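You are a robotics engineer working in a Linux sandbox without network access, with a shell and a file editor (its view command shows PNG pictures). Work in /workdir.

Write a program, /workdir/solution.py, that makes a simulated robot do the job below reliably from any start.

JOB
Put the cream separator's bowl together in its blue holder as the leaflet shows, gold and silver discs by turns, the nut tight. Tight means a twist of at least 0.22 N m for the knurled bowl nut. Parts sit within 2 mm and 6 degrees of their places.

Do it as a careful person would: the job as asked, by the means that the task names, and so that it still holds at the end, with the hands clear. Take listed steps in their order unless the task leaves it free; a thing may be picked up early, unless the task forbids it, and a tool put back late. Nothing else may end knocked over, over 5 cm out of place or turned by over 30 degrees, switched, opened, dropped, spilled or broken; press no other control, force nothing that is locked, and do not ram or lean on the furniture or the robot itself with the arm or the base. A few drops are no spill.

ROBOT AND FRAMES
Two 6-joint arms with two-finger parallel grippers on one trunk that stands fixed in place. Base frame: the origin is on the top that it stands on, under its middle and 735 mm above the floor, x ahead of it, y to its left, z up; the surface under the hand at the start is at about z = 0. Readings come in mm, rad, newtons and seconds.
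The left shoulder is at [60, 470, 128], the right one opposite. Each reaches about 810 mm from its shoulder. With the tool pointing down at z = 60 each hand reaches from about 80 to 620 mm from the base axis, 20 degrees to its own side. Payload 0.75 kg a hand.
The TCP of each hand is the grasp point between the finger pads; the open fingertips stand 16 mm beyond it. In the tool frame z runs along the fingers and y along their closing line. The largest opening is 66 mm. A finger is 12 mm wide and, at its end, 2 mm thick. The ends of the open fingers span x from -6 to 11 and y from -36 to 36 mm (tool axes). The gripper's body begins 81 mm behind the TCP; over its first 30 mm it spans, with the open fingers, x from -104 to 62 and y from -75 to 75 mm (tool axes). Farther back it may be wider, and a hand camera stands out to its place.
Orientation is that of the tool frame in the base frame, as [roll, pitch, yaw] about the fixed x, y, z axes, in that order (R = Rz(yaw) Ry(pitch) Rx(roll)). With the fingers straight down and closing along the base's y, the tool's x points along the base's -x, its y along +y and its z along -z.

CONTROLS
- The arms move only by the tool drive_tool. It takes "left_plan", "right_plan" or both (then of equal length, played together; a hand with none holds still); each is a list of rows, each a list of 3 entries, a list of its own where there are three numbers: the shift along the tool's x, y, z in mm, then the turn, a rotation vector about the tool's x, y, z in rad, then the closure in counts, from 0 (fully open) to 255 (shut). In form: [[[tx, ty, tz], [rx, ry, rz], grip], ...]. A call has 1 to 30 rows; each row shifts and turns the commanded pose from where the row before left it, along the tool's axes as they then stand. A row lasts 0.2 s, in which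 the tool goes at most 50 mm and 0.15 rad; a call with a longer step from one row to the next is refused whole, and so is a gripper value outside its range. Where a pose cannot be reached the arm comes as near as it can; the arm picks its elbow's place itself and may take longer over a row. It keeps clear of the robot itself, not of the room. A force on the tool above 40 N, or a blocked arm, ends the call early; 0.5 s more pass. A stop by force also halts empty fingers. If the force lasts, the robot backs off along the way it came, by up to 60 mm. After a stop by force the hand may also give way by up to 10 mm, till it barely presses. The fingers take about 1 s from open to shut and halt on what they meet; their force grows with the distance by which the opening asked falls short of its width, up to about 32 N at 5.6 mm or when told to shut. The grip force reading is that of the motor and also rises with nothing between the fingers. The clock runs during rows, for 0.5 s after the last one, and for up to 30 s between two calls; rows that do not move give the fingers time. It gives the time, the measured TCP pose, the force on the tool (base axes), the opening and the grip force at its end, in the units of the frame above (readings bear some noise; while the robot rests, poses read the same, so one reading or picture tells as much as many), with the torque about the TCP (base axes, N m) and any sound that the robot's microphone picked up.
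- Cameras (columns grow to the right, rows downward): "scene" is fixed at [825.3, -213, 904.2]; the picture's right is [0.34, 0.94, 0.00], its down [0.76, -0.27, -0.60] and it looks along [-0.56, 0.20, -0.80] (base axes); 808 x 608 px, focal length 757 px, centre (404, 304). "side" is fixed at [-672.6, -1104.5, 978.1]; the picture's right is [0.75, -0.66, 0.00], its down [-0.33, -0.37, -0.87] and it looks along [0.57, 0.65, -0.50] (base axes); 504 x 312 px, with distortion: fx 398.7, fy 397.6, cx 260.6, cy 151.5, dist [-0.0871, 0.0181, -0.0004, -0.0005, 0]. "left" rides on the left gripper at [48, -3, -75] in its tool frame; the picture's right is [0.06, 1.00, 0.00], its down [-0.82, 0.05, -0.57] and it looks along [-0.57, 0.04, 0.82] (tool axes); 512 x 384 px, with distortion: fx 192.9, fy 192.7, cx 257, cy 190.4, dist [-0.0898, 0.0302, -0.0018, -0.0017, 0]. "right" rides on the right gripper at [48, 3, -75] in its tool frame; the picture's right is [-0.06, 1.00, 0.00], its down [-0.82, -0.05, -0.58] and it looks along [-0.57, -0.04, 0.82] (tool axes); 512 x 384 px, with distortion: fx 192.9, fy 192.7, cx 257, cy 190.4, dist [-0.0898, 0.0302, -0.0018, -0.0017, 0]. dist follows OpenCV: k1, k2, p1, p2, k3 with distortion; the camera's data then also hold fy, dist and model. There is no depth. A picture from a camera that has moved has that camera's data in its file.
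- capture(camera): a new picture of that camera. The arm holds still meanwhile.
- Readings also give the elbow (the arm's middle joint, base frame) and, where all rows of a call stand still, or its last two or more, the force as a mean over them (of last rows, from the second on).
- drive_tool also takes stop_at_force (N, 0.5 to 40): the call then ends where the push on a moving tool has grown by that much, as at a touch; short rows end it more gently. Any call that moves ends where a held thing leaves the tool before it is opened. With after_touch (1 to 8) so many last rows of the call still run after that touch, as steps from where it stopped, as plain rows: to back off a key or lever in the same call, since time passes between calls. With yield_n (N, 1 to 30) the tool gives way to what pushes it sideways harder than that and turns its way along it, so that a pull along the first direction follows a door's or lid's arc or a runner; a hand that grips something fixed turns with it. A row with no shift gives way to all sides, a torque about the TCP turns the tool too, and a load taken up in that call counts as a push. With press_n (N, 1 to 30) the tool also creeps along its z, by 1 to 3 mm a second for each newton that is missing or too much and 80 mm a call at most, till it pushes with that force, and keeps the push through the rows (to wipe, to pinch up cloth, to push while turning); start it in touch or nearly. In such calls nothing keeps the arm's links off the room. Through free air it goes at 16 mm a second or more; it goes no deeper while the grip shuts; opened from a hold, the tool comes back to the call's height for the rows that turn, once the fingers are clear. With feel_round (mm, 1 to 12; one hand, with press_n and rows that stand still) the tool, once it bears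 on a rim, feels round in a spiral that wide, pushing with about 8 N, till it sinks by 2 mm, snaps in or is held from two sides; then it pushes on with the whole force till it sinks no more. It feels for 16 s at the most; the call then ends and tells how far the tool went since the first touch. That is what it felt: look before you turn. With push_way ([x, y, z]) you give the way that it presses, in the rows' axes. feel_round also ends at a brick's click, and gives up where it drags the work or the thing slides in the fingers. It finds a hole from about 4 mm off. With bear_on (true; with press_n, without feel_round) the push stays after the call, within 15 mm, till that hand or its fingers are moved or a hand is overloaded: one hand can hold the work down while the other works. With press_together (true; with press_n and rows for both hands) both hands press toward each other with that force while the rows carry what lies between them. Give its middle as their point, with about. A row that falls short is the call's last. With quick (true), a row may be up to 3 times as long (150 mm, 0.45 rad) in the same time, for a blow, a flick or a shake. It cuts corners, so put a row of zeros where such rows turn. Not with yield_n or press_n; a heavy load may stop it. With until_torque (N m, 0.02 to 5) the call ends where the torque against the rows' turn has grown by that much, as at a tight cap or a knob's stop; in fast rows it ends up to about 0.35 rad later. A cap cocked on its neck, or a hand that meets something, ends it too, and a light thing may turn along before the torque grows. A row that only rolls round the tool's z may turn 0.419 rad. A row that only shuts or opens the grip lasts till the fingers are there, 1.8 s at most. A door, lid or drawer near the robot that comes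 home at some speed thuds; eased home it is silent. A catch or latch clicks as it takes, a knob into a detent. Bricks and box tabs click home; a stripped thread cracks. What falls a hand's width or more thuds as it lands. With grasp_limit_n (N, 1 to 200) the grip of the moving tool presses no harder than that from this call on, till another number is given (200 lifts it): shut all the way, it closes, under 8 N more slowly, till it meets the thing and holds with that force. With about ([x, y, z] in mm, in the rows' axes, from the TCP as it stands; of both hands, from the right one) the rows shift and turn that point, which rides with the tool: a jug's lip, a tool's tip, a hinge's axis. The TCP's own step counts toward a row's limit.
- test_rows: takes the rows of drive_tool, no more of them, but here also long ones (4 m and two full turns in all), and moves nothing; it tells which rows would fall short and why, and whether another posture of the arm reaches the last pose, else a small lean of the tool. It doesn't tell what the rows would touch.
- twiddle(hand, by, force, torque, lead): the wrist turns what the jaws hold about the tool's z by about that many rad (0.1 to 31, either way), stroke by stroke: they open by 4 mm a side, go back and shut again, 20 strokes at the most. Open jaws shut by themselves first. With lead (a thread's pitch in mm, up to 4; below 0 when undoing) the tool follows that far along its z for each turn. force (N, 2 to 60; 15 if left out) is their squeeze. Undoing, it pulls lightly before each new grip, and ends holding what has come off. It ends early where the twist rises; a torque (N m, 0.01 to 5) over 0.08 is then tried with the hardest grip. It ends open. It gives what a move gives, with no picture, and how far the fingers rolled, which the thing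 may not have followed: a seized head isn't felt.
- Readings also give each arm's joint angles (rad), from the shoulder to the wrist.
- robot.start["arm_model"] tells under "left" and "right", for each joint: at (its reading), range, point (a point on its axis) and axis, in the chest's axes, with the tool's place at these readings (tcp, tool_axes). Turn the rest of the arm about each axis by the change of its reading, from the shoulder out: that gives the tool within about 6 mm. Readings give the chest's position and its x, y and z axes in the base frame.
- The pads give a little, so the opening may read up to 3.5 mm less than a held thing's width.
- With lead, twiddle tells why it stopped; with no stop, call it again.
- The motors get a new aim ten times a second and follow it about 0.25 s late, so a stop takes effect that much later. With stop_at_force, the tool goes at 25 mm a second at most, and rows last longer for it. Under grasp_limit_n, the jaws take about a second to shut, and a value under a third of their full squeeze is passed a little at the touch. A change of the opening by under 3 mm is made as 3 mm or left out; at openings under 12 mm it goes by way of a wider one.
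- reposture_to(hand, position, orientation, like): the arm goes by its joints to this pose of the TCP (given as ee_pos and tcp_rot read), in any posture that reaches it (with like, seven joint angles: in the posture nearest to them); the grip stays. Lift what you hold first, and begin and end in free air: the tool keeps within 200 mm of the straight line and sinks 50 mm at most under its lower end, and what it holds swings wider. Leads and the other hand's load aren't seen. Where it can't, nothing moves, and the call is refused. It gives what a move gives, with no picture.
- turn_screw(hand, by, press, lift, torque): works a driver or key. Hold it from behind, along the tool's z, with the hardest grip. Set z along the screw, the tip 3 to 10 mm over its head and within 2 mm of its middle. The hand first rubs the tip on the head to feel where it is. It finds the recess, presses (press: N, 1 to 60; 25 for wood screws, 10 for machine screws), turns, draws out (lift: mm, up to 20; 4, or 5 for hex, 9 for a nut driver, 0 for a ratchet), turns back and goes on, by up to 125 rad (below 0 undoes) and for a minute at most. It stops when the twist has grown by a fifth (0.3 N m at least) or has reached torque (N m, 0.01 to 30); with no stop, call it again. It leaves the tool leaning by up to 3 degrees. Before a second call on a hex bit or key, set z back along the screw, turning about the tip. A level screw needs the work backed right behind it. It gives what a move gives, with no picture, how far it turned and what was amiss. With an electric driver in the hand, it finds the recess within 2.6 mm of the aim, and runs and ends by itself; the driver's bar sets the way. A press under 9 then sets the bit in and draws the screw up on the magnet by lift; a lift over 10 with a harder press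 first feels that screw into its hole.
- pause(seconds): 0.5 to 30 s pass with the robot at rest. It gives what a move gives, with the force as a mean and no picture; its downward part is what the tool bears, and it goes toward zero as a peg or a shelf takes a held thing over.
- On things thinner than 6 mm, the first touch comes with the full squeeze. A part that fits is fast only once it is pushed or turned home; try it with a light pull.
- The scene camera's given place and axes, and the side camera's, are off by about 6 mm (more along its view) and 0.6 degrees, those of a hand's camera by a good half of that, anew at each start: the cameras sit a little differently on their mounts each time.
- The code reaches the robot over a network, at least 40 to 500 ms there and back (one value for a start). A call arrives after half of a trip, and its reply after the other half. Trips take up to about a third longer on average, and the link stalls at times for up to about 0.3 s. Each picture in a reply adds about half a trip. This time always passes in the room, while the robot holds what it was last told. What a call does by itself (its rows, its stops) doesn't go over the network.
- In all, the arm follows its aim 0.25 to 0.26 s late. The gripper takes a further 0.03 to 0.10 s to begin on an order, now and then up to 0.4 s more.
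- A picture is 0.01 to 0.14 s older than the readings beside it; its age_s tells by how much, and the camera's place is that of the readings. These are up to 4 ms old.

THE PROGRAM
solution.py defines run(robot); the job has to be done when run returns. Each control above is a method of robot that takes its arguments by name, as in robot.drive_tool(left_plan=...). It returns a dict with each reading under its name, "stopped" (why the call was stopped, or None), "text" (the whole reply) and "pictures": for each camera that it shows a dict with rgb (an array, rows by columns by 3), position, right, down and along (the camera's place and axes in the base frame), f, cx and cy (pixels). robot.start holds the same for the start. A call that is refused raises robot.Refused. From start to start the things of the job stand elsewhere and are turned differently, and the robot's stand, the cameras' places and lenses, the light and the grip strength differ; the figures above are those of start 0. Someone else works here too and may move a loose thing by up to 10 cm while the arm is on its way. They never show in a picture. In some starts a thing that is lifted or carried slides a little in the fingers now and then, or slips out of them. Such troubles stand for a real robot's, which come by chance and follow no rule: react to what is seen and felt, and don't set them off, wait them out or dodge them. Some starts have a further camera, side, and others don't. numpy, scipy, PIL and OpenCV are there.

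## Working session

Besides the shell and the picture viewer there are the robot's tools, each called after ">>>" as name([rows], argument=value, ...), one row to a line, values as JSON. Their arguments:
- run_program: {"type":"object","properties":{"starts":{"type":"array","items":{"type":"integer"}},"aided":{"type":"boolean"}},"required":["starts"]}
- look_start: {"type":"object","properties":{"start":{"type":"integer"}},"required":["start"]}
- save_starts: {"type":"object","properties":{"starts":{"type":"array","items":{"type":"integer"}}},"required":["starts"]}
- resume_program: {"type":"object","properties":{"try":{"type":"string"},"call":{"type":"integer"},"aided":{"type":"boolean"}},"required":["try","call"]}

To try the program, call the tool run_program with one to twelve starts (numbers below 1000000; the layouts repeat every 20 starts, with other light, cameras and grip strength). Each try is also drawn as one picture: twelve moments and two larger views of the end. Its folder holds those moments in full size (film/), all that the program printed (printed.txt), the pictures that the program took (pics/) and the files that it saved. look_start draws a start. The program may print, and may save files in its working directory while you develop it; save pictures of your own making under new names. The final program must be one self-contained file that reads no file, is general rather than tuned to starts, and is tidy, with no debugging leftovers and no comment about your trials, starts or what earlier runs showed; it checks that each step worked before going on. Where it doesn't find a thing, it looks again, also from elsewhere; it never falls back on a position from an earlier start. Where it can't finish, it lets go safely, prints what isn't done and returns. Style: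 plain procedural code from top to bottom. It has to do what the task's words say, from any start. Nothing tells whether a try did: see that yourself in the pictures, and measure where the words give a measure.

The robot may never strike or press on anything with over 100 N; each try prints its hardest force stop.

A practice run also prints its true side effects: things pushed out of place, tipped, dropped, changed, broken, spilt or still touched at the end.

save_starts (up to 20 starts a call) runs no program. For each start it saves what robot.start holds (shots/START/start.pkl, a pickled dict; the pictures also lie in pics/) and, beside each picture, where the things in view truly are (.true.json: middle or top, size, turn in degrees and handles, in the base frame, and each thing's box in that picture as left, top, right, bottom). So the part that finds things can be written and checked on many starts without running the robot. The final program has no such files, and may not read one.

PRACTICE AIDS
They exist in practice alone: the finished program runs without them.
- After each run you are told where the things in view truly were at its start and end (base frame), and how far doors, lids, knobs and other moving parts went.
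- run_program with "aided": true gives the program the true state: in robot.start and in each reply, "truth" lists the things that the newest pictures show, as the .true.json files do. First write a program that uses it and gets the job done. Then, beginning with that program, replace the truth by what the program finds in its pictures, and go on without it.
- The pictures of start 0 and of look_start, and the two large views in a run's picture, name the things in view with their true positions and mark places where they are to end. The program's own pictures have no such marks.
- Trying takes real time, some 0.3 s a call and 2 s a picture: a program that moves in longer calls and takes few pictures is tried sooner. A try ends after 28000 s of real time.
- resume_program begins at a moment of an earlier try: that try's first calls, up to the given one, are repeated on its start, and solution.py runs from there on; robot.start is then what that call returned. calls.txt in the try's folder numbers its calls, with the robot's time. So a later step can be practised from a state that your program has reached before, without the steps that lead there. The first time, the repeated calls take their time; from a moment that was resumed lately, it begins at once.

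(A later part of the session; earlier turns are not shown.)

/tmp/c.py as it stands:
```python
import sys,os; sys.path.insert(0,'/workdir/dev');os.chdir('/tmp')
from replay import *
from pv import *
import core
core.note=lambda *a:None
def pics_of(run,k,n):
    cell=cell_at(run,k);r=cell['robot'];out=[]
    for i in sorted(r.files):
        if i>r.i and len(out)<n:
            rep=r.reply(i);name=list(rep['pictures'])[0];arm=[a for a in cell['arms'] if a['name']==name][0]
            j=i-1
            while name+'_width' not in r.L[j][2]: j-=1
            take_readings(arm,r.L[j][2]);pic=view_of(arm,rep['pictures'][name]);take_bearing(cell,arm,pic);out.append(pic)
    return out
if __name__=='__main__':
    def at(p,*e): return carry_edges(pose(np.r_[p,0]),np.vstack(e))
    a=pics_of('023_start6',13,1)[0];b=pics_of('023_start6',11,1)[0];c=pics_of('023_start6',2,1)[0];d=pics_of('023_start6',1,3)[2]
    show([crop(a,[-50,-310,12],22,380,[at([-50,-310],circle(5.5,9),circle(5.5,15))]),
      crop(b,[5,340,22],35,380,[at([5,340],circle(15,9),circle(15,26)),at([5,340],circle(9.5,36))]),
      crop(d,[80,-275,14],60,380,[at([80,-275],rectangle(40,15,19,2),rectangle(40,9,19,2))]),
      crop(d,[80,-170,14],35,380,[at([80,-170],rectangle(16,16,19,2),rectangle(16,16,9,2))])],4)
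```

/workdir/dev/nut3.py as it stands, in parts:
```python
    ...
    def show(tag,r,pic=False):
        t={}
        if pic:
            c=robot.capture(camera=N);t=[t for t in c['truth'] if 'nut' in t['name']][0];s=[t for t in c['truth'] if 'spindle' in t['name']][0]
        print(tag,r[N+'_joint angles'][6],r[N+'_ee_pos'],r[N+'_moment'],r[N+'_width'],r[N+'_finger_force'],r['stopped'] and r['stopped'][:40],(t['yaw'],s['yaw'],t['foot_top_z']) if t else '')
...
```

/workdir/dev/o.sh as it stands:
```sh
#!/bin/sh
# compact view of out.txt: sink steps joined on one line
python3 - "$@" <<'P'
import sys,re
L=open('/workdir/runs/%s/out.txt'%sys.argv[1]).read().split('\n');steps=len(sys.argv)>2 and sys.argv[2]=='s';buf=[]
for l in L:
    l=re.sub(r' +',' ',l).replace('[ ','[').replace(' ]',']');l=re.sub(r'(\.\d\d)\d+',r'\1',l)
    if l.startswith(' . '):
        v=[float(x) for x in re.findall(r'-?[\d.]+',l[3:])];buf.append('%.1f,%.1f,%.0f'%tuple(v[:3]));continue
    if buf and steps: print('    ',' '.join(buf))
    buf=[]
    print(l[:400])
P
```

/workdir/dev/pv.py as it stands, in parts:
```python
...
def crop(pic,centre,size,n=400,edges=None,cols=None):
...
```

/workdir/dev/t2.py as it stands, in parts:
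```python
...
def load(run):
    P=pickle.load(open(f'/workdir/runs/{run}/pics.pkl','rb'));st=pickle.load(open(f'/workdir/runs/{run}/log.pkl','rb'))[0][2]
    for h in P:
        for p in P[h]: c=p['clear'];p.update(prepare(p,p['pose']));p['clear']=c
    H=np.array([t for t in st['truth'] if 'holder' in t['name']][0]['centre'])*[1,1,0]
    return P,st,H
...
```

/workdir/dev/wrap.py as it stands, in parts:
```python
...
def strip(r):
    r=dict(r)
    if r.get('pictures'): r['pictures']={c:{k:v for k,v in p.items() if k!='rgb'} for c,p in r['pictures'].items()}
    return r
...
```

View /workdir/runs/029_start154/film.png

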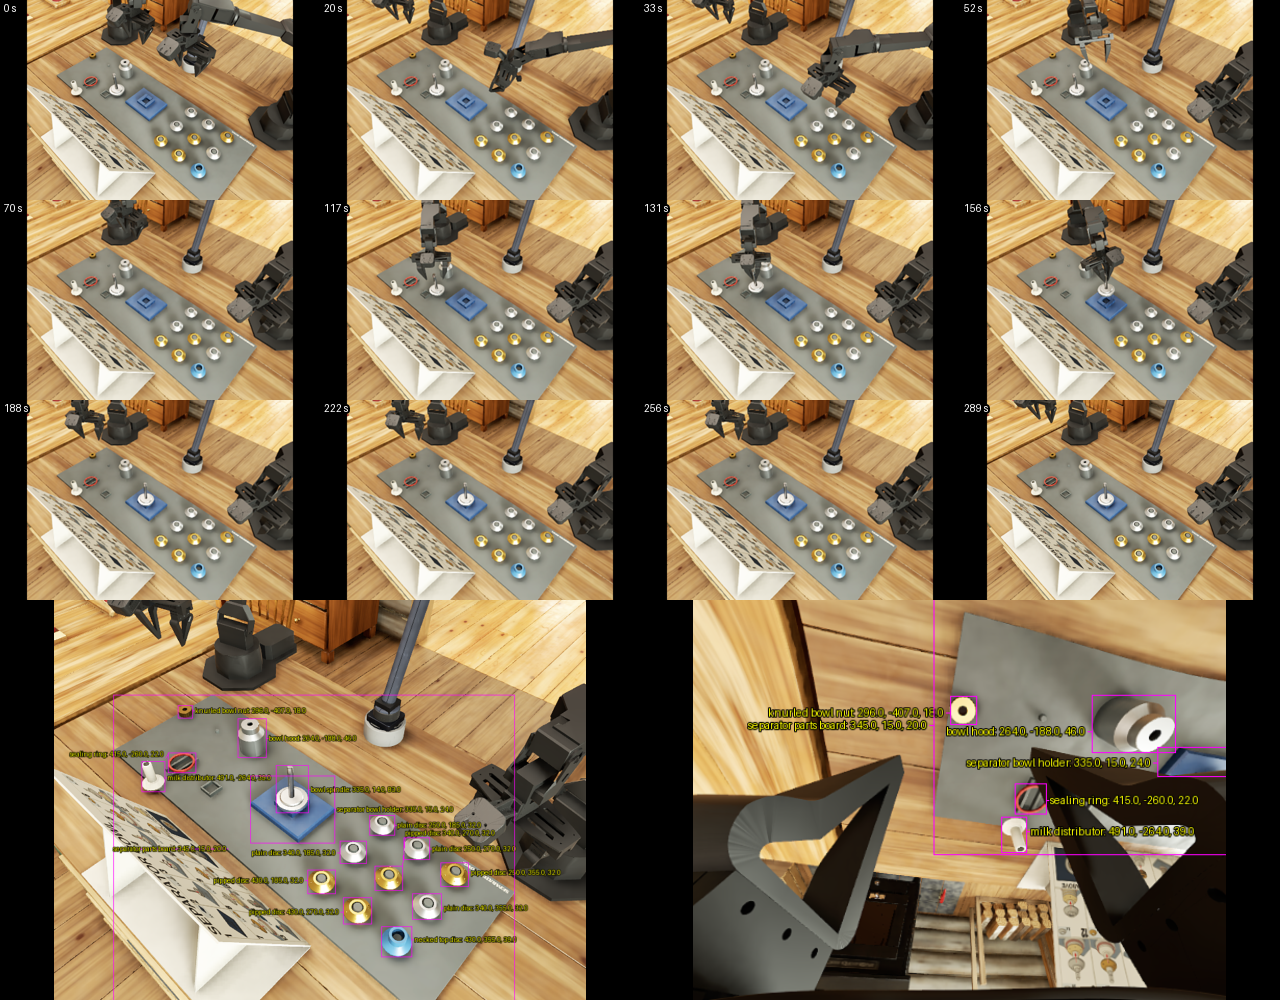

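```bash
cd /workdir; sh dev/o.sh 029_start158 s | grep -n -B8 -A22 "hand was stopped" | cut -c1-400; python3 - <<'E'
import pickle,numpy as np
L=pickle.load(open('/workdir/runs/029_start158/log.pkl','rb'))
for i,l in enumerate(L):
    if l[2].get('stopped'): 
        print(i,l[0],l[2]['text'][:900]);
        for j in range(i-3,i+2):
            r=L[j][2]
            if 'left_ee_pos' in r: print(j,L[j][0],r['time_s'],r['left_ee_pos'],r['left_ft_force'],r['left_width'], [len(v) for k,v in L[j][1].items() if 'plan' in k])
E
```

```text
81- down 35.17 [-0.06 -0.07 0.43] 0.01
82- shake [-0.6 -1.5 -1.1] [-3.86 12.19 0.31] 65.8
83-sits True silver disc [-0.13 -0.05 -0.35] 0.0 0.80
84-===== 5 gold disc # 271
85-pick gold disc left -1.37 0.48 [5.14 255.11 25.64] 0.0
86-     3.0,-3.0,-14 1.7,-2.1,-11 0.4,-0.7,-8 0.3,0.2,-4 0.5,0.4,-1 1.2,0.5,1
87- at [1.16 0.48 0.63]
88-#283 STOPPED stopped in row 5 (left hand): the held thing left the tool; the commanded pose is now the measured one
89:Trying again: the left hand was stopped.
90- shake [0. 0. -0.] [0. 0. 0.] 66.1
91-Trying again: the gold disc is not where it was.
92-pick gold disc left -0.98 0.48 [95.28 255.11 25.58] 0.0
93-     1.0,-0.5,-18 0.8,-0.1,-14 0.7,0.2,-10 -0.2,-0.1,-6 -0.6,-0.1,-2 -0.1,0.1,-1 0.3,-0.4,1
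94- at [0.32 -0.36 0.68]
95- shake [-1.1 0.8 -1.7] [-3.91 12.7 -4.71] 49.0
96-hold gold disc 0.68 [-3.18 -0.01 0.51 -0.02 0.37 0.01] 49.0
97-     -0.1,0.4,-28 -0.1,-0.0,-21 -0.1,0.3,-16 -0.2,0.9,-10 1.0,-0.5,-4 -0.9,-0.5,0
98- down 85.5 [-0.93 -0.53 0.47] 0.00
99-     1.1,-0.2,-5 1.7,0.3,-3 0.2,0.0,-1 0.4,-0.3,1
100- down 77.5 [0.41 -0.26 0.84] 0.00
101-     -0.0,0.3,-7 -0.1,0.4,-4 -0.1,0.5,-1 -0.2,0.6,-1
102- down 68.5 [-0.18 0.6 -0.63] 0.00
103-     -0.4,0.5,-23 0.0,0.5,-19 -0.3,-0.5,-15 -0.8,0.3,-9 -0.6,-0.0,-5 -1.1,0.2,0
104- down 39.64 [-1.05 0.22 0.06] 0.00
105- shake [0.6 1.5 -1.4] [-3.17 14.2 0.8] 66.1
106-sits True gold disc [1.69 -2.23 -0.42] 0.0 0.93
107-===== 6 silver disc # 337
108-pick silver disc right 1.17 0.24 [-84.86 169.97 25.62] 0.0
109-     -0.1,3.1,-7 0.0,1.8,-4 0.3,0.6,0
110- at [0.33 0.63 0.2]
111- shake [1.3 1. -1.8] [6.04 -2.11 -5.49] 48.7
283 drive_tool time_s: 509.3
left_ee_pos: [342.9, 180.2, 37.8]
left_tcp_rot: [-3.086, 0.478, 1.84]
left_ft_force: [-1.2, 0.3, -0.6]
left_mean force: [2.96, -1.88, 0.03]
left_moment: [0.02, -0.11, 0.1]
left_width: 28.0
left_finger_force: 13.4
left_joint angles: [0.635, 0.171, 0.0, 2.124, 0.634, 0.59, -1.169]
left_elbow: [148.1, 405.0, 413.0]
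right_ee_pos: [291.9, -413.7, 220.9]
right_tcp_rot: [-3.132, 0.031, -2.924]
right_ft_force: [1.7, 0.8, 1.3]
right_mean force: [1.08, 1.05, -1.0]
right_moment: [-0.05, 0.1, -0.02]
right_width: 65.8
right_finger_force: 0.1
right_joint angles: [0.248, -0.419, 0.0, 2.009, -0.012, 1.522, 0.03]
right_elbow: [-5.9, -486.9, 425.8]
left joints allow a turn about the tool's z of: [1.92, -4.189]
chest position: [0.1, 0.0, 127.8]
chest axes: [[1.0, 0.0, 0.0], [0.0, 1.0, 0.0], [0.0, 0.0, 1.0]]
stopped in row 5 (left hand): the held thing left the tool; the commanded pose is now 
280 drive_tool 503.1 [342.4, 174.9, 45.7] [1.2, -0.2, 2.8] 65.8 [4]
281 drive_tool 504.8 [342.3, 174.7, 42.3] [0.9, 0.2, 3.4] 65.8 [4]
282 drive_tool 506.1 [341.7, 174.6, 40.9] [-0.6, -0.3, 3.1] 65.8 [3]
283 drive_tool 509.3 [342.9, 180.2, 37.8] [-1.2, 0.3, -0.6] 28.0 [6]
284 pause 511.6 [342.9, 180.2, 37.8] [-1.1, -0.2, -0.1] 28.0 []
```

```bash
cd /workdir; cat > /tmp/a.py <<'E'
from c import *
pics=pics_of('029_start158',5,9)
for p in pics: print(p['pose'][:3,3].round())
show([crop(p,[5,255,30],45,320) for p in pics[:8]],4)
E
cd /tmp; python3 a.py; ls /workdir/runs/029_start158/film
```

```text
[-19. 340. 133.]
[-18. 341. 110.]
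[-15. 340. 132.]
[-97. 355. 281.]
[-77. 252. 283.]
[-11. 268. 281.]
[  8. 335. 282.]
[ 46. 327. 133.]
[ 44. 327. 112.]
00_0s.png
01_37s.png
02_113s.png
03_162s.png
04_232s.png
05_362s.png
06_496s.png
07_768s.png
08_902s.png
09_1056s.png
10_1306s.png
11_1512s.png
```

View /workdir/dev/v.png

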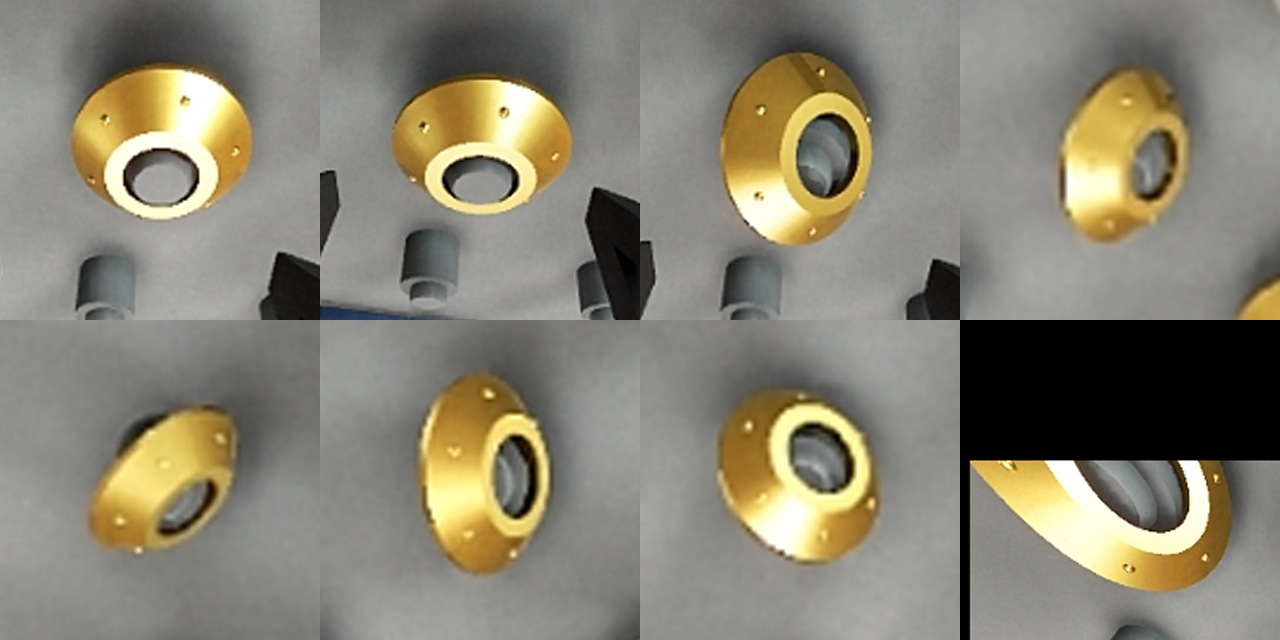

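```bash
cd /workdir; python3 - <<'E'
import glob,re,numpy as np
for f in sorted(glob.glob('runs/02[79]*/out.txt')):
    L=open(f).read().split('\n');step='';big=[];all_=[]
    for l in L:
        if l.startswith('====='): step=' '.join(l.split()[1:3])
        if l.startswith('pick'): arm=[w for w in l.split() if w in('left','right')][0]
        if 'shake' in l:
            v=[float(x) for x in re.findall(r'-?[\d.]+(?:e-?\d+)?',l.split('shake')[1])]
            n=np.linalg.norm(v[:3]);all_.append(n)
            if n>3.3: big.append('%s %s %s lag%s w%.0f'%(step,arm,np.round(v[:3],1),np.round(v[3:6]),v[6]))
    print(f[5:17],len(all_),'med %.1f'%np.median(all_),'|',' ; '.join(big)[:400])
E
python3 - <<'E'
import pickle,numpy as np
L=pickle.load(open('/workdir/runs/029_start158/log.pkl','rb'))
for j in range(277,285):
    r=L[j][2]
    if 'left_ee_pos' in r: print(j,r['left_ee_pos'],r['left_joint angles'],np.round(L[j][1].get('left_plan',[[[0]]])[0][0],2))
E
```

```text
027_start101 53 med 2.0 | 1 ring right [-1.8 -2.7 -1.2] lag[ 5. 14. 16.] w66 ; 2 distributor right [-1.6 -4.9 -3. ] lag[-3. 27. 14.] w66 ; 2 distributor left [-3.5  4.7 -2.3] lag[-0. 19. 20.] w66 ; 2 distributor left [-3.4  5.2 -0.2] lag[-1. 20. 23.] w65 ; 2 distributor left [-3.5  4.8 -1.2] lag[ 3. 25. 20.] w66 ; 5 gold left [-3.   2.2  0. ] lag[-6. 13.  3.] w48 ; 13 nut right [-2.1 -2.  -2. ] lag[-6. 10. -5.] w33
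027_start102 47 med 1.2 | 5 gold left [-1.7  3.2 -8.9] lag[ 3.  4. 12.] w66 ; 8 silver left [-1.6  1.8 -3.1] lag[2. 9. 4.] w66 ; 9 gold left [-2.3  4.2 -5.3] lag[ 3. 10. 20.] w66
027_start103 4 med 2.3 | 
027_start104 45 med 1.7 | 4 silver left [-1.8  3.1 -0.9] lag[ 2. 11. 17.] w66 ; 7 gold left [-2.3  5.  -0.2] lag[-5. 13. 29.] w66 ; 8 silver left [-2.3  2.8 -0.4] lag[-3. 11. 25.] w66 ; 10 silver left [-2.3  3.2 -0.5] lag[ 0. 11. 28.] w66 ; 13 nut left [-2.   3.3  0.8] lag[-5. 11. 16.] w66
027_start107 45 med 1.7 | 2 distributor right [-2.  -2.8 -1.4] lag[-3. 15. -0.] w66 ; 3 gold left [ 3.9  3.1 -0.4] lag[-1. 19.  2.] w66 ; 5 gold left [-1.6  4.7 -1.9] lag[-3. 16. 16.] w66 ; 8 silver left [-1.6  2.7 -1.4] lag[ 4.  7. 10.] w66 ; 9 gold left [-2.5  3.2 -2.3] lag[ 5. 13. 24.] w66
027_start108 45 med 1.7 | 4 silver left [-2.7  3.6 -0.6] lag[ 5. 12. 14.] w48 ; 7 gold left [-1.3  2.8 -1.4] lag[ 0. 15. 19.] w66 ; 10 silver left [-2.9  2.9 -1.1] lag[ 6.  7. 27.] w66 ; 13 nut left [0.9 1.7 4.3] lag[-5. -5. 33.] w66
027_start110 4 med 2.5 | 1 ring right [-1.5 -3.  -0.8] lag[-5. 11. 12.] w66
027_start111 43 med 1.4 | 0 spindle right [-2.  -2.9  0.2] lag[-4.  8. 12.] w66 ; 1 ring right [-3.3 -1.2 -0.5] lag[ 5. 14. -1.] w29 ; 3 gold left [ 7.1  4.8 -0.1] lag[-5. 16.  7.] w66 ; 4 silver right [ 4.8 -5.2 -0.2] lag[-6. 11.  6.] w66 ; 5 gold left [-3.1  4.5 -5.6] lag[ 3. 23.  3.] w66 ; 8 silver left [-1.3  3.  -1.5] lag[-5.  6. 25.] w66 ; 9 gold left [-2.7  3.2 -1.5] lag[-4. 10. 29.] w66 ; 13 nut right [-3.  -3.   0
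027_start112 47 med 1.7 | 2 distributor right [-3.  -4.2 -2.4] lag[ 5. 27. 10.] w66 ; 8 silver left [-1.5  2.1 -2.5] lag[ 3. 12.  9.] w66 ; 13 nut left [-3.1  3.6 -0.6] lag[  3.  41. -38.] w66 ; 14 tighten left [-1.1  0.2 -3.2] lag[ -3.  11. -22.] w32
027_start119 49 med 1.7 | 13 nut left [-5.2  2.8  1. ] lag[ 3. 42. -6.] w66 ; 14 tighten left [-1.5  2.2 -2. ] lag[-2. 16. -8.] w32
029_start140 45 med 2.1 | 2 distributor right [-1.9 -2.7 -1.2] lag[ 3. 16.  7.] w66 ; 3 gold left [-1.7  2.3 -2.6] lag[-4. 16. -3.] w66 ; 13 nut left [-3.5  0.8 -1.3] lag[  3.  20. -11.] w66 ; 14 tighten left [-0.   1.6 -3.5] lag[  2.   4. -15.] w33
029_start143 48 med 2.0 | 1 ring right [ 0.9 -4.4  0.2] lag[-7. 11. 24.] w47 ; 1 ring right [-3.  -1.6  0.3] lag[ 4.  8. 21.] w47 ; 1 ring right [2.  3.2 1.5] lag[  1. -10.   2.] w66 ; 5 gold left [-2.8  4.5 -1.2] lag[ 6. 10. 27.] w66 ; 7 gold left [-3.   5.7 -1.6] lag[ 7. 20. 26.] w66 ; 9 gold left [-2.8  3.5 -0.7] lag[ 0. 10. 35.] w66
029_start149 43 med 1.5 | 0 spindle right [-0.1  0.1 -3.9] lag[-4. -9. 11.] w11 ; 3 gold left [ 2.5  1.7 -1.4] lag[ 4. -2. 13.] w66 ; 5 gold left [-1.3  3.8 -5. ] lag[ 5. 15. 14.] w66 ; 7 gold left [-2.5  1.3 -2.1] lag[ 6. 11. -7.] w49 ; 8 silver right [-3.9 -2.2 -2.3] lag[ 6. 12. 13.] w66 ; 9 gold left [-1.6  1.6 -3.3] lag[ 5. 12. -1.] w66
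029_start150 45 med 2.0 | 2 distributor right [-1.8 -2.1 -2.9] lag[-3. 14.  6.] w66 ; 4 silver left [-1.8  3.2 -0.6] lag[ 0. 19. 15.] w66 ; 5 gold left [-1.9  4.4 -1.1] lag[-3. 15.  8.] w66 ; 6 silver left [-2.3  3.3 -1.8] lag[ 3. 20. 12.] w66 ; 7 gold left [-2.1  3.8 -2. ] lag[-5. 11. 26.] w66 ; 14 tighten left [-0.   1.6 -4. ] lag[  3.   1. -12.] w32 ; 14 tighten left [ 0.6 -0.1 -4.4] lag[ 3. -2. -5.] w32
029_start153 43 med 2.1 | 2 distributor right [-3.1 -4.6 -0.8] lag[ 1. 21. -8.] w66 ; 3 gold left [-0.2  0.2 -3.5] lag[-6. -8.  5.] w48 ; 3 gold left [2.8 4.2 0.1] lag[-0. 21. 16.] w66 ; 5 gold left [-1.3  1.9 -5.9] lag[-4. -2. 23.] w66 ; 6 silver right [-0.9 -2.4 -2.9] lag[-3.  7. -1.] w49 ; 8 silver right [ 0.6  2.3 -3.5] lag[ -3. -10.  -4.] w48 ; 8 silver right [-3.4 -4.6 -4.7] lag[ 5. 27.  5.] w66 ; 9 gold left [-3.   
029_start154 2 med 1.7 | 
029_start155 45 med 1.5 | 1 ring right [-1.8 -3.1 -1.2] lag[-4. 13.  4.] w66 ; 3 gold left [ 0.1  3.8 -3. ] lag[  2.  20. -14.] w66 ; 4 silver right [-0.7 -4.  -3.6] lag[ 3. 16.  3.] w66 ; 5 gold left [-1.   2.  -2.5] lag[3. 6. 4.] w66 ; 6 silver right [0.6 3.3 0.7] lag[  4.   3. -14.] w49 ; 8 silver right [-3.8 -4.5 -5. ] lag[ 3. 21.  3.] w66 ; 9 gold left [-1.1  3.4 -5.9] lag[ 1. 17. 20.] w66 ; 13 nut right [-1.6 -2.8  2
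029_start156 47 med 1.7 | 1 ring right [-3.1  1.3  0. ] lag[ 3.  7. -2.] w66 ; 2 distributor right [-1.4 -2.5 -1.7] lag[ 4. 21.  3.] w66 ; 3 gold left [ 2.   3.1 -3.1] lag[-5.  7.  0.] w66 ; 5 gold left [-1.7  3.5  0. ] lag[-6. 17. 11.] w66 ; 7 gold left [-2.   4.4  0.1] lag[-6. 20. 17.] w66 ; 13 nut right [-1.3 -2.4 -2.9] lag[-1. -1.  1.] w65 ; 13 nut left [-1.2  3.7 -3.3] lag[  4.  12. -12.] w32 ; 14 tighten left [0.  0.
029_start157 50 med 1.4 | 2 distributor right [-2.9 -1.9 -1.2] lag[ 6. 20.  1.] w66 ; 4 silver left [-0.1  3.7 -1.9] lag[-0. 12. 14.] w66 ; 7 gold left [-1.5  3.5 -2.1] lag[-7. 11. 22.] w66 ; 9 gold left [-0.7  3.6 -0.6] lag[-3. 10. 19.] w66
029_start158 19 med 1.8 | 3 gold left [ 6.2  6.9 -0.7] lag[-3. 19.  7.] w65
277 [339.5, 178.0, 56.0] [0.642, 0.129, 0.0, 2.105, 0.588, 0.644, -1.117] [0.44 0.73 1.23]
278 [340.9, 177.1, 52.2] [0.642, 0.141, 0.0, 2.105, 0.6, 0.63, -1.126] [0.27 0.36 1.34]
279 [342.3, 175.8, 49.2] [0.644, 0.15, 0.0, 2.105, 0.607, 0.616, -1.131] [-0.19 -0.56  1.64]
280 [342.4, 174.9, 45.7] [0.646, 0.161, 0.0, 2.107, 0.616, 0.607, -1.14] [0.48 0.13 1.25]
281 [342.3, 174.7, 42.3] [0.646, 0.168, 0.0, 2.11, 0.627, 0.597, -1.152] [0.63 0.14 1.17]
282 [341.7, 174.6, 40.9] [0.646, 0.171, 0.0, 2.112, 0.632, 0.597, -1.164] [0.73 1.17 0.  ]
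283 [342.9, 180.2, 37.8] [0.635, 0.171, 0.0, 2.124, 0.634, 0.59, -1.169] [ 0.47 -1.54 -0.8 ]
284 [342.9, 180.2, 37.8] [0.635, 0.171, 0.0, 2.124, 0.632, 0.59, -1.169] [0]
```

```bash
cd /workdir; for s in 155 157; do sh dev/o.sh 029_start$s s | grep -B7 -A7 "not in the hand" | cut -c1-220; echo; done; cat /tmp/hold.py; python3 /tmp/hold.py 029 | cut -c1-200 | head -40
```

```text
===== 1 ring # 92
pick ring right 1.57 0.0 [80.09 -274.86 19.18] 0.0
     0.7,-0.0,-18 -0.1,-0.8,-15 -0.3,-0.7,-11 -0.5,-0.7,-7 -0.2,-0.4,-4 -0.1,-0.3,-0
 at [-0.11 -0.32 -0.35]
 shake [-3.1 -0.9 -0.31] [-4.36 12.48 4.87] 29.6
hold ring 0.73 [-0.18 -0.11 0.03 -0. -0. -0.] 29.6
#106 STOPPED stopped in row 9 (right hand): the held thing left the tool; the commanded pose is now the measured one
Trying again: the ring is not in the hand.
 shake [-0.2 0. 0.] [0. 0. 0.] 65.6
pick ring right 1.76 0.0 [66.08 -242.39 14.55] 0.18
     -0.2,-3.1,-19 -0.5,-3.3,-17 -1.3,-3.6,-16 0.2,-1.6,-12 -0.5,-1.2,-8 0.2,-0.6,-5 0.5,0.5,-1
 at [0.46 0.45 -0.61]
 shake [-1.6 -1.3 -0.8] [-4.27 12.78 -0.3] 28.8
hold ring 0.66 [0.22 0.11 0.23 -0. -0. -0.01] 28.8
hold ring 0.68 [-0.01 -0. 0.15 0. -0. -0.] 28.8

sits True top disc [0.02 0.65 0.17] 0.0 0.88
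===== 12 hood # 614
pick hood right 0.98 0.16 [-83.09 -138.56 8.94] 0.0
     0.3,-0.0,-17 0.3,-0.0,-13 0.3,0.0,-9 0.4,0.5,-5 0.0,0.1,-1
 at [0.04 0.09 -0.68]
 shake [-0.2 -1.4 -0.5] [-3.74 6.99 2.68] 40.0
#626 STOPPED stopped in row 10 (right hand): the held thing left the tool; the commanded pose is now the measured one
Trying again: the hood is not in the hand.
 shake [-0.6 0.3 0.1] [0. 0. 0.] 66.0
pick hood right 0.98 0.16 [-81.74 -142.48 8.93] 0.0
     0.3,-0.4,-19 0.5,0.0,-15 0.1,-0.3,-11 -0.1,-0.6,-8 0.4,0.4,-4 0.3,-0.1,0
 at [0.29 -0.08 0.39]
 shake [-2.1 -2.3 -0.3] [-4.57 10.66 4.48] 40.0
     0.5,-0.4,-27 0.3,-0.7,-22 0.6,-0.6,-16 0.4,-0.7,-10 0.3,-0.2,-4 0.5,-0.2,1
 down 49 [0.45 -0.17 0.82] 0.01

import sys,glob,re
import numpy as np
for f in sorted(glob.glob('/workdir/runs/%s*/out.txt'%sys.argv[1])):
    o=[]
    for l in open(f):
        if l.startswith('hold') and 'ring' not in l:
            v=[float(x) for x in re.findall(r'-?\d+\.\d*',l)];
            if np.linalg.norm(v[1:4])>2.0 or np.linalg.norm(v[4:7])>0.06 or v[0]<0.6: o.append(l.split(' 0.')[0][5:]+' s%.2f d%.1f,%.1f,%.1f r%.2f'%(v[0],*v[1:4],np.linalg.norm(v[4:7])))
    print(f.split('/')[-2][-3:],' | '.join(o))
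140 silver disc s0.96 d-1.5,-0.1,0.8 r0.13 | silver disc s0.92 d-1.1,0.0,0.8 r0.08 | gold disc s0.92 d-1.6,0.1,0.4 r0.10 | silver disc s0.87 d-1.1,-0.1,0.4 r0.08
143 
149 silver disc s0.92 d-1.0,-0.2,0.6 r0.07 | gold disc s0.71 d-4.5,-0.5,1.3 r0.39 | silver disc s0.91 d-1.8,-0.0,0.9 r0.02 | gold disc s0.87 d1.7,0.0,1.5 r0.05
150 gold disc s0.91 d-1.4,0.2,1.2 r0.25 | silver disc s0.91 d-1.6,-0.1,1.0 r0.19 | gold disc s0.88 d-2.4,0.2,1.4 r0.19
153 gold disc s0.62 d-4.4,-0.6,3.9 r0.23 | silver disc s0.94 d-1.1,-0.0,0.3 r0.06 | silver disc s0.90 d-2.0,0.0,0.6 r0.01 | gold disc s0.90 d-1.3,0.2,1.5 r0.04 | silver disc s0.94 d-1.4,0.2,1.6 r0.06
154 
155 silver disc s0.75 d-4.3,-0.6,2.5 r0.28 | gold disc s0.96 d-1.0,-0.2,1.2 r0.09 | gold disc s0.66 d-7.0,-0.4,4.2 r0.43 | gold disc s0.80 d1.2,0.2,-2.1 r0.01 | gold disc s0.95 d-0.4,1.8,-2.2 r0.16
156 spindle s0.66 d-2.1,-0.1,3.6 r0.05 | spindle s0.73 d2.3,-0.1,1.1 r0.04 | gold disc s0.88 d-1.6,0.1,0.6 r0.15 | nut s0.78 d-1.0,0.1,1.8 r0.01
157 
158 gold disc s0.68 d-3.2,-0.0,0.5 r0.37 | silver disc s0.76 d-3.8,0.1,2.4 r0.25
```

```bash
cd /workdir; cat dev/drop.py; ls -d runs/028*; grep -v -E "^   \.|shake|hold|  at|pick" runs/028_start121/out.txt | cut -c1-220 | head -30; python3 - <<'E'
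import pickle
L=pickle.load(open('/workdir/runs/028_start121/log.pkl','rb'))
print(len(L)); T=[l[2]['truth'] for l in L if l[2].get('truth')]; print(T[-1][:2])
print(L[0][2]['arm_model']['left']['range'])
E
```

```text
import sys; sys.path.insert(0,'/workdir/dev')
import wrap,core
from core import *
def body(robot):
    cell = {"robot": robot, "arms": [make_arm(robot.start, name) for name in ("left", "right")],
            "axis": pose((SOCKET_TOP - FOOT_HEIGHT) * UP), "parts": [], "lost": []}
    rng=np.random.default_rng(int(abs(robot.start['left_ee_pos'][0]*1000+robot.start['right_ee_pos'][1]*77)))
    H=np.array([t['centre'] for t in robot.start['truth'] if 'holder' in t['name']][0])*[1,1,0]
    get_ready(cell);checkpoint(cell,'spindle');add_part(cell,*STEPS[0]);checkpoint(cell,'ring')
    if rng.random()<.5:
        arm=fetch(cell,'ring');part=arm['held'];ax=cell['axis'];a=rng.uniform(0,7);cell['axis']=pose([4.5*np.cos(a),4.5*np.sin(a),2])@ax
        print('OFFSET');set_on(cell,arm,19.0);let_go(cell,arm);cell['axis']=ax;look(cell,arm);truth(cell)
        try: check_seat(cell,arm,part,19.0)
        except Trouble as t: print(t);add_part(cell,*STEPS[1])
    else: add_part(cell,*STEPS[1])
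    for name,seat in STEPS[2:]:
        try:
            checkpoint(cell,name)
            part=seek(cell,name);choices=[(tilt,arm,tilt) for arm in cell['arms'] for tilt in np.arange(0,.65,.08)]
            grip=plan_grip(cell,part,part['frame']) or best_grip(cell,part,part['frame'],choices)
            pick_up(cell,part,*grip);arm=grip[0];rest(cell,other_arm(cell,arm))
            goal=within_reach(arm,hand_for(part,raised(cell['axis'],ENTRIES[part['kind']][0]+40),heading_to(arm,np.zeros(3))))
            low=rng.random()<.5 and 'disc' in name;hand=hand_at(arm)
            if low:
                up=raised(hand,max(0,68-lowest_point(arm,hand)));w=hand[:2,3]/norm(hand[:2,3])
                mid=pose(np.r_[w*105,up[2,3]],goal[:3,:3]);corners=[up,mid,pose(np.r_[w*105,goal[2,3]],goal[:3,:3]),goal]
            else: corners=[above(arm,hand),above(arm,goal),goal]
            path=path_through(arm,corners);path=path[:1+int(rng.random()*(len(path)-1))]
            drive(cell,arm,path,28.0);f=hand_at(arm)@part['in hand'];arm['held']=None;open_to(cell,arm,66.0)
            cell['parts']=[p for p in cell['parts'] if p is not part]
            rest(cell,arm);r=robot.capture(camera='scene')
            T=r['truth'];old=cell.get('T',robot.start['truth']);cell['T']=T
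            new=[t for t in T if all(norm(np.array(t['centre'])-o['centre'])>3 for o in old if o['name']==t['name']) and norm((np.array(t['centre'])-H)[:2])>2]
            print('DROP',name,'low' if low else 'high',f[:3,3].round(),'->',[(t['name'].split()[0],(np.array(t['centre'])-H).round().astype(int).tolist(),t['tilt']) for t in new])
        except (Trouble,TypeError) as t:
            print('skip',name,t)
            for arm in cell['arms']:
                arm['held']=None
                if arm['grip']: open_to(cell,arm,66.0)
    checkpoint(cell,'end')
def run(robot): wrap.main(robot,body)
runs/028_start121
runs/028_start122
runs/028_start123
runs/028_start125
runs/028_start129
runs/028_start133
runs/028_start134
runs/028_start135
runs/028_start136
runs/028_start137
[('spindle', [123.0, 18.0, 8.0], 0.76), ('hood', [-96.0, -189.0, 10.0], 0.79), ('silver disc', [5.0, 340.0, 26.0], 0.8), ('distributor', [32.0, -438.0, 10.0], 0.78)] 14
===== 0 spindle # 42
foot 0.207 0.67575896
foot 0.229 0.7466194
  down 20 [-0.3   0.34 -0.67] 0.003
  down 12 [-0.46  0.47 -0.24] 0.002
  down 3 [ 0.04 -0.07 -0.23] 0.004
  down 0.5 [-0.16  0.14  0.38] 0.004
sits True spindle [ 0.28  0.39 -0.08] 0.0 0.8344438
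   TRUE #93 bowspi(0,0) 28-137 t0
===== 1 ring # 93
OFFSET
  down 39 [0.18 0.06 1.69] 0.068
  down 31 [0.53 0.72 0.39] 0.051
  down 22.5 [ 0.2  -0.69 -0.52] 0.051
  down 22.5 [ 0.2  -0.69 -0.52] 0.051
   TRUE #136 bowspi(0,0) 28-137 t0 searin(3,2) 46-58 t6
sits True ring [2.34 1.9  1.13] 0.045 0.60199744
sits True ring [2.59 2.46 0.6 ] 0.096 0.7364243
the ring is not on its seat
spread [-0.45 -0.26  0.31]
spread [ 0.54 -0.15  0.28]
sits True ring [ 0.06  0.8  -1.48] 0.0 0.98913044
   TRUE #192 bowspi(0,0) 28-137 t0 searin(0,1) 47-52 t0
===== 2 distributor # 192
#207 heard: thud
DROP distributor high [  18. -311.  154.] -> [('milk', [19, -313, 39], 0)]
===== 3 gold disc # 209
DROP gold disc low [ 50.  94. 101.] -> [('pipped', [52, 101, 15], 0)]
===== 4 silver disc # 226
394
[{'name': 'bowl spindle', 'centre': [335.0, 65.0, 83.0], 'size': [66.0, 66.0, 109.0], 'yaw': 90.0, 'tilt': 0, 'foot_top_z': [28.0, 137.0]}, {'name': 'sealing ring', 'centre': [334.0, 65.0, 50.0], 'size': [60.0, 60.0, 5.0], 'yaw': -120.0, 'tilt': 0, 'foot_top_z': [47.0, 52.0]}]
[[-3.05433, 3.05433], [-1.81514, 1.22173], [0.0, 0.0], [0.03491, 3.10669], [-3.05433, 3.05433], [-1.8326, 2.19911], [-3.05433, 3.05433]]
```

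```bash
cd /workdir; python3 - <<'E'
import glob,re,pickle,numpy as np
num=lambda s:[float(x) for x in re.findall(r'-?\d+\.?\d*(?:e-?\d+)?',s)]
R=[]
for f in sorted(glob.glob('runs/02[79]*/out.txt')):
    L=open(f).read().split('\n');cur=None
    for l in L:
        if l.startswith('pick'):
            cur=None
            if re.match(r'pick (gold|silver)',l): v=num(l);cur={'h':v[0],'t':v[1],'f':f[14:17],'r':0,'rx':0}
        elif cur is not None:
            if l.startswith('  at'): cur['at']=np.array(num(l))
            elif 'shake' in l and 'sh' not in cur: cur['sh']=np.array(num(l)[:3]);cur['w']=num(l)[6];R.append(cur)
            elif l.startswith('hold'): v=num(l);cur['r']+=v[5];cur['rx']+=v[4]
M=[]
for c in R:
    e=c['sh']-c['at'];h=c['h'];M.append([e[0]*np.cos(h)+e[1]*np.sin(h),-e[0]*np.sin(h)+e[1]*np.cos(h),e[2],c['t'],c['r'],c['rx'],c['w']])
M=np.array(M);np.set_printoptions(precision=2,suppress=True,linewidth=200)
print(len(M),'along,lateral,z,tilt,swing,rx,w');print(M.mean(0),M.std(0));print(np.percentile(M,[0,2,10,50,90,98,100],axis=0))
print(np.corrcoef(M.T)[4]);print(M[np.argsort(-abs(M[:,4]))[:14]])
q=[]
for f in glob.glob('runs/029*/log.pkl'):
    for l in pickle.load(open(f,'rb')):
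        for s in('left','right'):
            if s+'_joint angles' in l[2]: q.append(l[2][s+'_joint angles'])
q=np.array(q);print(np.percentile(q,[0,.1,1,50,99,100],axis=0))
E
grep -h DROP runs/028*/out.txt | python3 -c "
import sys,re
for l in sys.stdin:
    m=re.findall(r'\], (\d+)\)',l)
    if any(int(x)>15 for x in m): print(re.sub(' +',' ',l.strip())[5:130])"
```

```text
135 along,lateral,z,tilt,swing,rx,w
[-1.16 -0.1  -0.93  0.27  0.05  0.   48.58] [1.08 0.87 0.99 0.18 0.1  0.02 1.63]
[[-4.08 -3.1  -6.63  0.   -0.05 -0.05 47.  ]
 [-3.12 -2.07 -3.49  0.   -0.01 -0.04 47.6 ]
 [-2.56 -1.13 -1.87  0.    0.   -0.01 47.7 ]
 [-1.23 -0.08 -0.71  0.24  0.    0.   48.6 ]
 [ 0.24  0.94 -0.    0.48  0.18  0.01 49.1 ]
 [ 0.94  1.7   0.3   0.56  0.38  0.04 49.2 ]
 [ 1.74  2.43  0.49  0.56  0.57  0.14 66.1 ]]
[-0.04 -0.1  -0.16  0.2   1.   -0.02  0.06]
[[-0.85 -2.08 -1.01  0.48  0.57  0.1  48.6 ]
 [-2.94 -1.6  -1.95  0.48  0.44 -0.04 49.  ]
 [-2.5  -1.2  -1.56  0.48  0.39 -0.02 49.1 ]
 [-1.75 -0.54 -2.38  0.48  0.37 -0.02 49.  ]
 [-0.02  0.47 -1.78  0.4   0.27 -0.05 48.8 ]
 [-0.68  1.3  -2.61  0.24  0.26 -0.04 48.8 ]
 [-0.25 -0.74 -1.59  0.48  0.25  0.01 49.3 ]
 [-1.44  0.48 -0.71  0.16  0.25  0.01 49.  ]
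 [ 0.61  0.16 -0.43  0.48  0.24 -0.04 48.  ]
 [-1.91  0.47  0.01  0.48  0.24  0.04 48.6 ]
 [-0.99 -0.03 -1.29  0.48  0.23 -0.04 48.2 ]
 [-0.12  1.6  -0.93  0.48  0.21  0.   49.1 ]
 [-0.61  0.42 -0.82  0.16  0.19  0.02 49.  ]
 [-1.06 -1.16 -0.72  0.16  0.19 -0.01 49.  ]]
[[-0.34 -0.68  0.    0.53 -0.93  0.13 -2.7 ]
 [-0.12 -0.6   0.    0.65 -0.85  0.22 -2.68]
 [ 0.19 -0.43  0.    0.81 -0.17  0.46 -2.66]
 [ 0.27 -0.38  0.    2.    0.01  1.52 -0.02]
 [ 1.23  0.69  0.    2.44  0.62  1.73  2.63]
 [ 1.36  0.89  0.    2.61  0.88  1.93  2.66]]
silver disc low [ 2. 98. 165.] -> [('plain', [3, 96, 24], 22)]
top disc high [ 65. 251. 154.] -> [('necked', [39, 248, 28], 113)]
gold disc low [ 48. 89. 142.] -> [('pipped', [48, 87, 24], 22)]
gold disc low [ -1. 17. 167.] -> [('pipped', [-2, 97, 15], 180)]
silver disc low [-80. 153. 81.] -> [('plain', [-69, 163, 30], 40)]
gold disc low [-25. 99. 126.] -> [('pipped', [-30, 103, 22], 18)]
silver disc low [ 3. 247. 74.] -> [('plain', [3, 251, 32], 51)]
top disc high [ 89. 326. 147.] -> [('necked', [53, 287, 22], 180)]
gold disc high [ 4. 143. 161.] -> [('pipped', [7, 148, 33], 59)]
gold disc high [ 81. 228. 158.] -> [('pipped', [78, 232, 29], 40)]
gold disc low [-27. 100. 84.] -> [('pipped', [-26, 98, 21], 16)]
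silver disc high [ 0. 135. 161.] -> [('plain', [8, 140, 32], 55)]
top disc low [ 27. 101. 163.] -> [('necked', [27, 99, 28], 16)]
hood high [-64. -93. 148.] -> [('bowl', [-86, -141, 40], 90)]
gold disc low [ 2. 165. 74.] -> [('pipped', [-33, 150, 15], 180)]
gold disc low [-44. 186. 73.] -> [('pipped', [-44, 186, 22], 16)]
hood high [ -32. -103. 148.] -> [('bowl', [-43, -184, 40], 90)]
nut high [ -58. -306. 152.] -> [('knurled', [-98, -282, 18], 180)]
gold disc high [ 2. 32. 162.] -> [('pipped', [-76, 85, 15], 180)]
silver disc high [-88. 163. 84.] -> [('plain', [-87, 166, 32], 51)]
silver disc low [-56. 169. 80.] -> [('plain', [-57, 168, 32], 52)]
silver disc high [ 5. 152. 159.] -> [('plain', [4, 157, 31], 45)]
gold disc low [ 5. 142. 73.] -> [('pipped', [5, 146, 32], 49)]
hood high [-151. -146. 142.] -> [('bowl', [-271, 230, 31], 90)]
gold disc low [ 87. 161. 74.] -> [('pipped', [91, 167, 32], 53)]
silver disc low [ 1. 43. 172.] -> [('plain', [3, 97, 15], 180)]
gold disc low [ 2. 190. 73.] -> [('pipped', [2, 187, 29], 40)]
silver disc low [-27. 86. 173.] -> [('plain', [-35, 98, 22], 16)]
silver disc low [ 4. 324. 76.] -> [('plain', [4, 336, 32], 51)]
hood high [-37. -61. 149.] -> [('bowl', [-96, -132, 40], 90)]
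gold disc low [ 82. 154. 74.] -> [('pipped', [81, 160, 29], 40)]
silver disc low [ 0. 7. 168.] -> [('plain', [17, 102, 15], 180)]
silver disc low [-21. 40. 166.] -> [('plain', [-18, 38, 46], 36)]
gold disc low [ 66. 189. 73.] -> [('pipped', [66, 189, 30], 40), ('pipped', [83, 157, 30], 40)]
gold disc high [-13. 55. 161.] -> [('pipped', [-13, 116, 22], 151)]
silver disc low [ 2. 107. 132.] -> [('pipped', [-31, 110, 15], 180), ('plain', [46, 122, 22], 152), ('plain', [-53, 146, 15],
top disc low [ 73. 275. 68.] -> [('necked', [77, 266, 35], 41)]
gold disc high [ 80. 153. 159.] -> [('pipped', [80, 157, 30], 39)]
silver disc high [ 2. 175. 124.] -> [('plain', [-18, 214, 15], 180)]
gold disc low [ 2. 261. 62.] -> [('pipped', [7, 254, 32], 0), ('plain', [-17, 220, 15], 180)]
silver disc low [-63. 193. 73.] -> [('plain', [-67, 186, 29], 40)]
silver disc low [ 2. 319. 72.] -> [('plain', [-1, 324, 29], 40)]
top disc high [ 56. 193. 156.] -> [('pipped', [87, 155, 30], 40), ('necked', [51, 203, 22], 0)]
hood high [ -75. -125. 149.] -> [('bowl', [-200, -139, 33], 111)]
```

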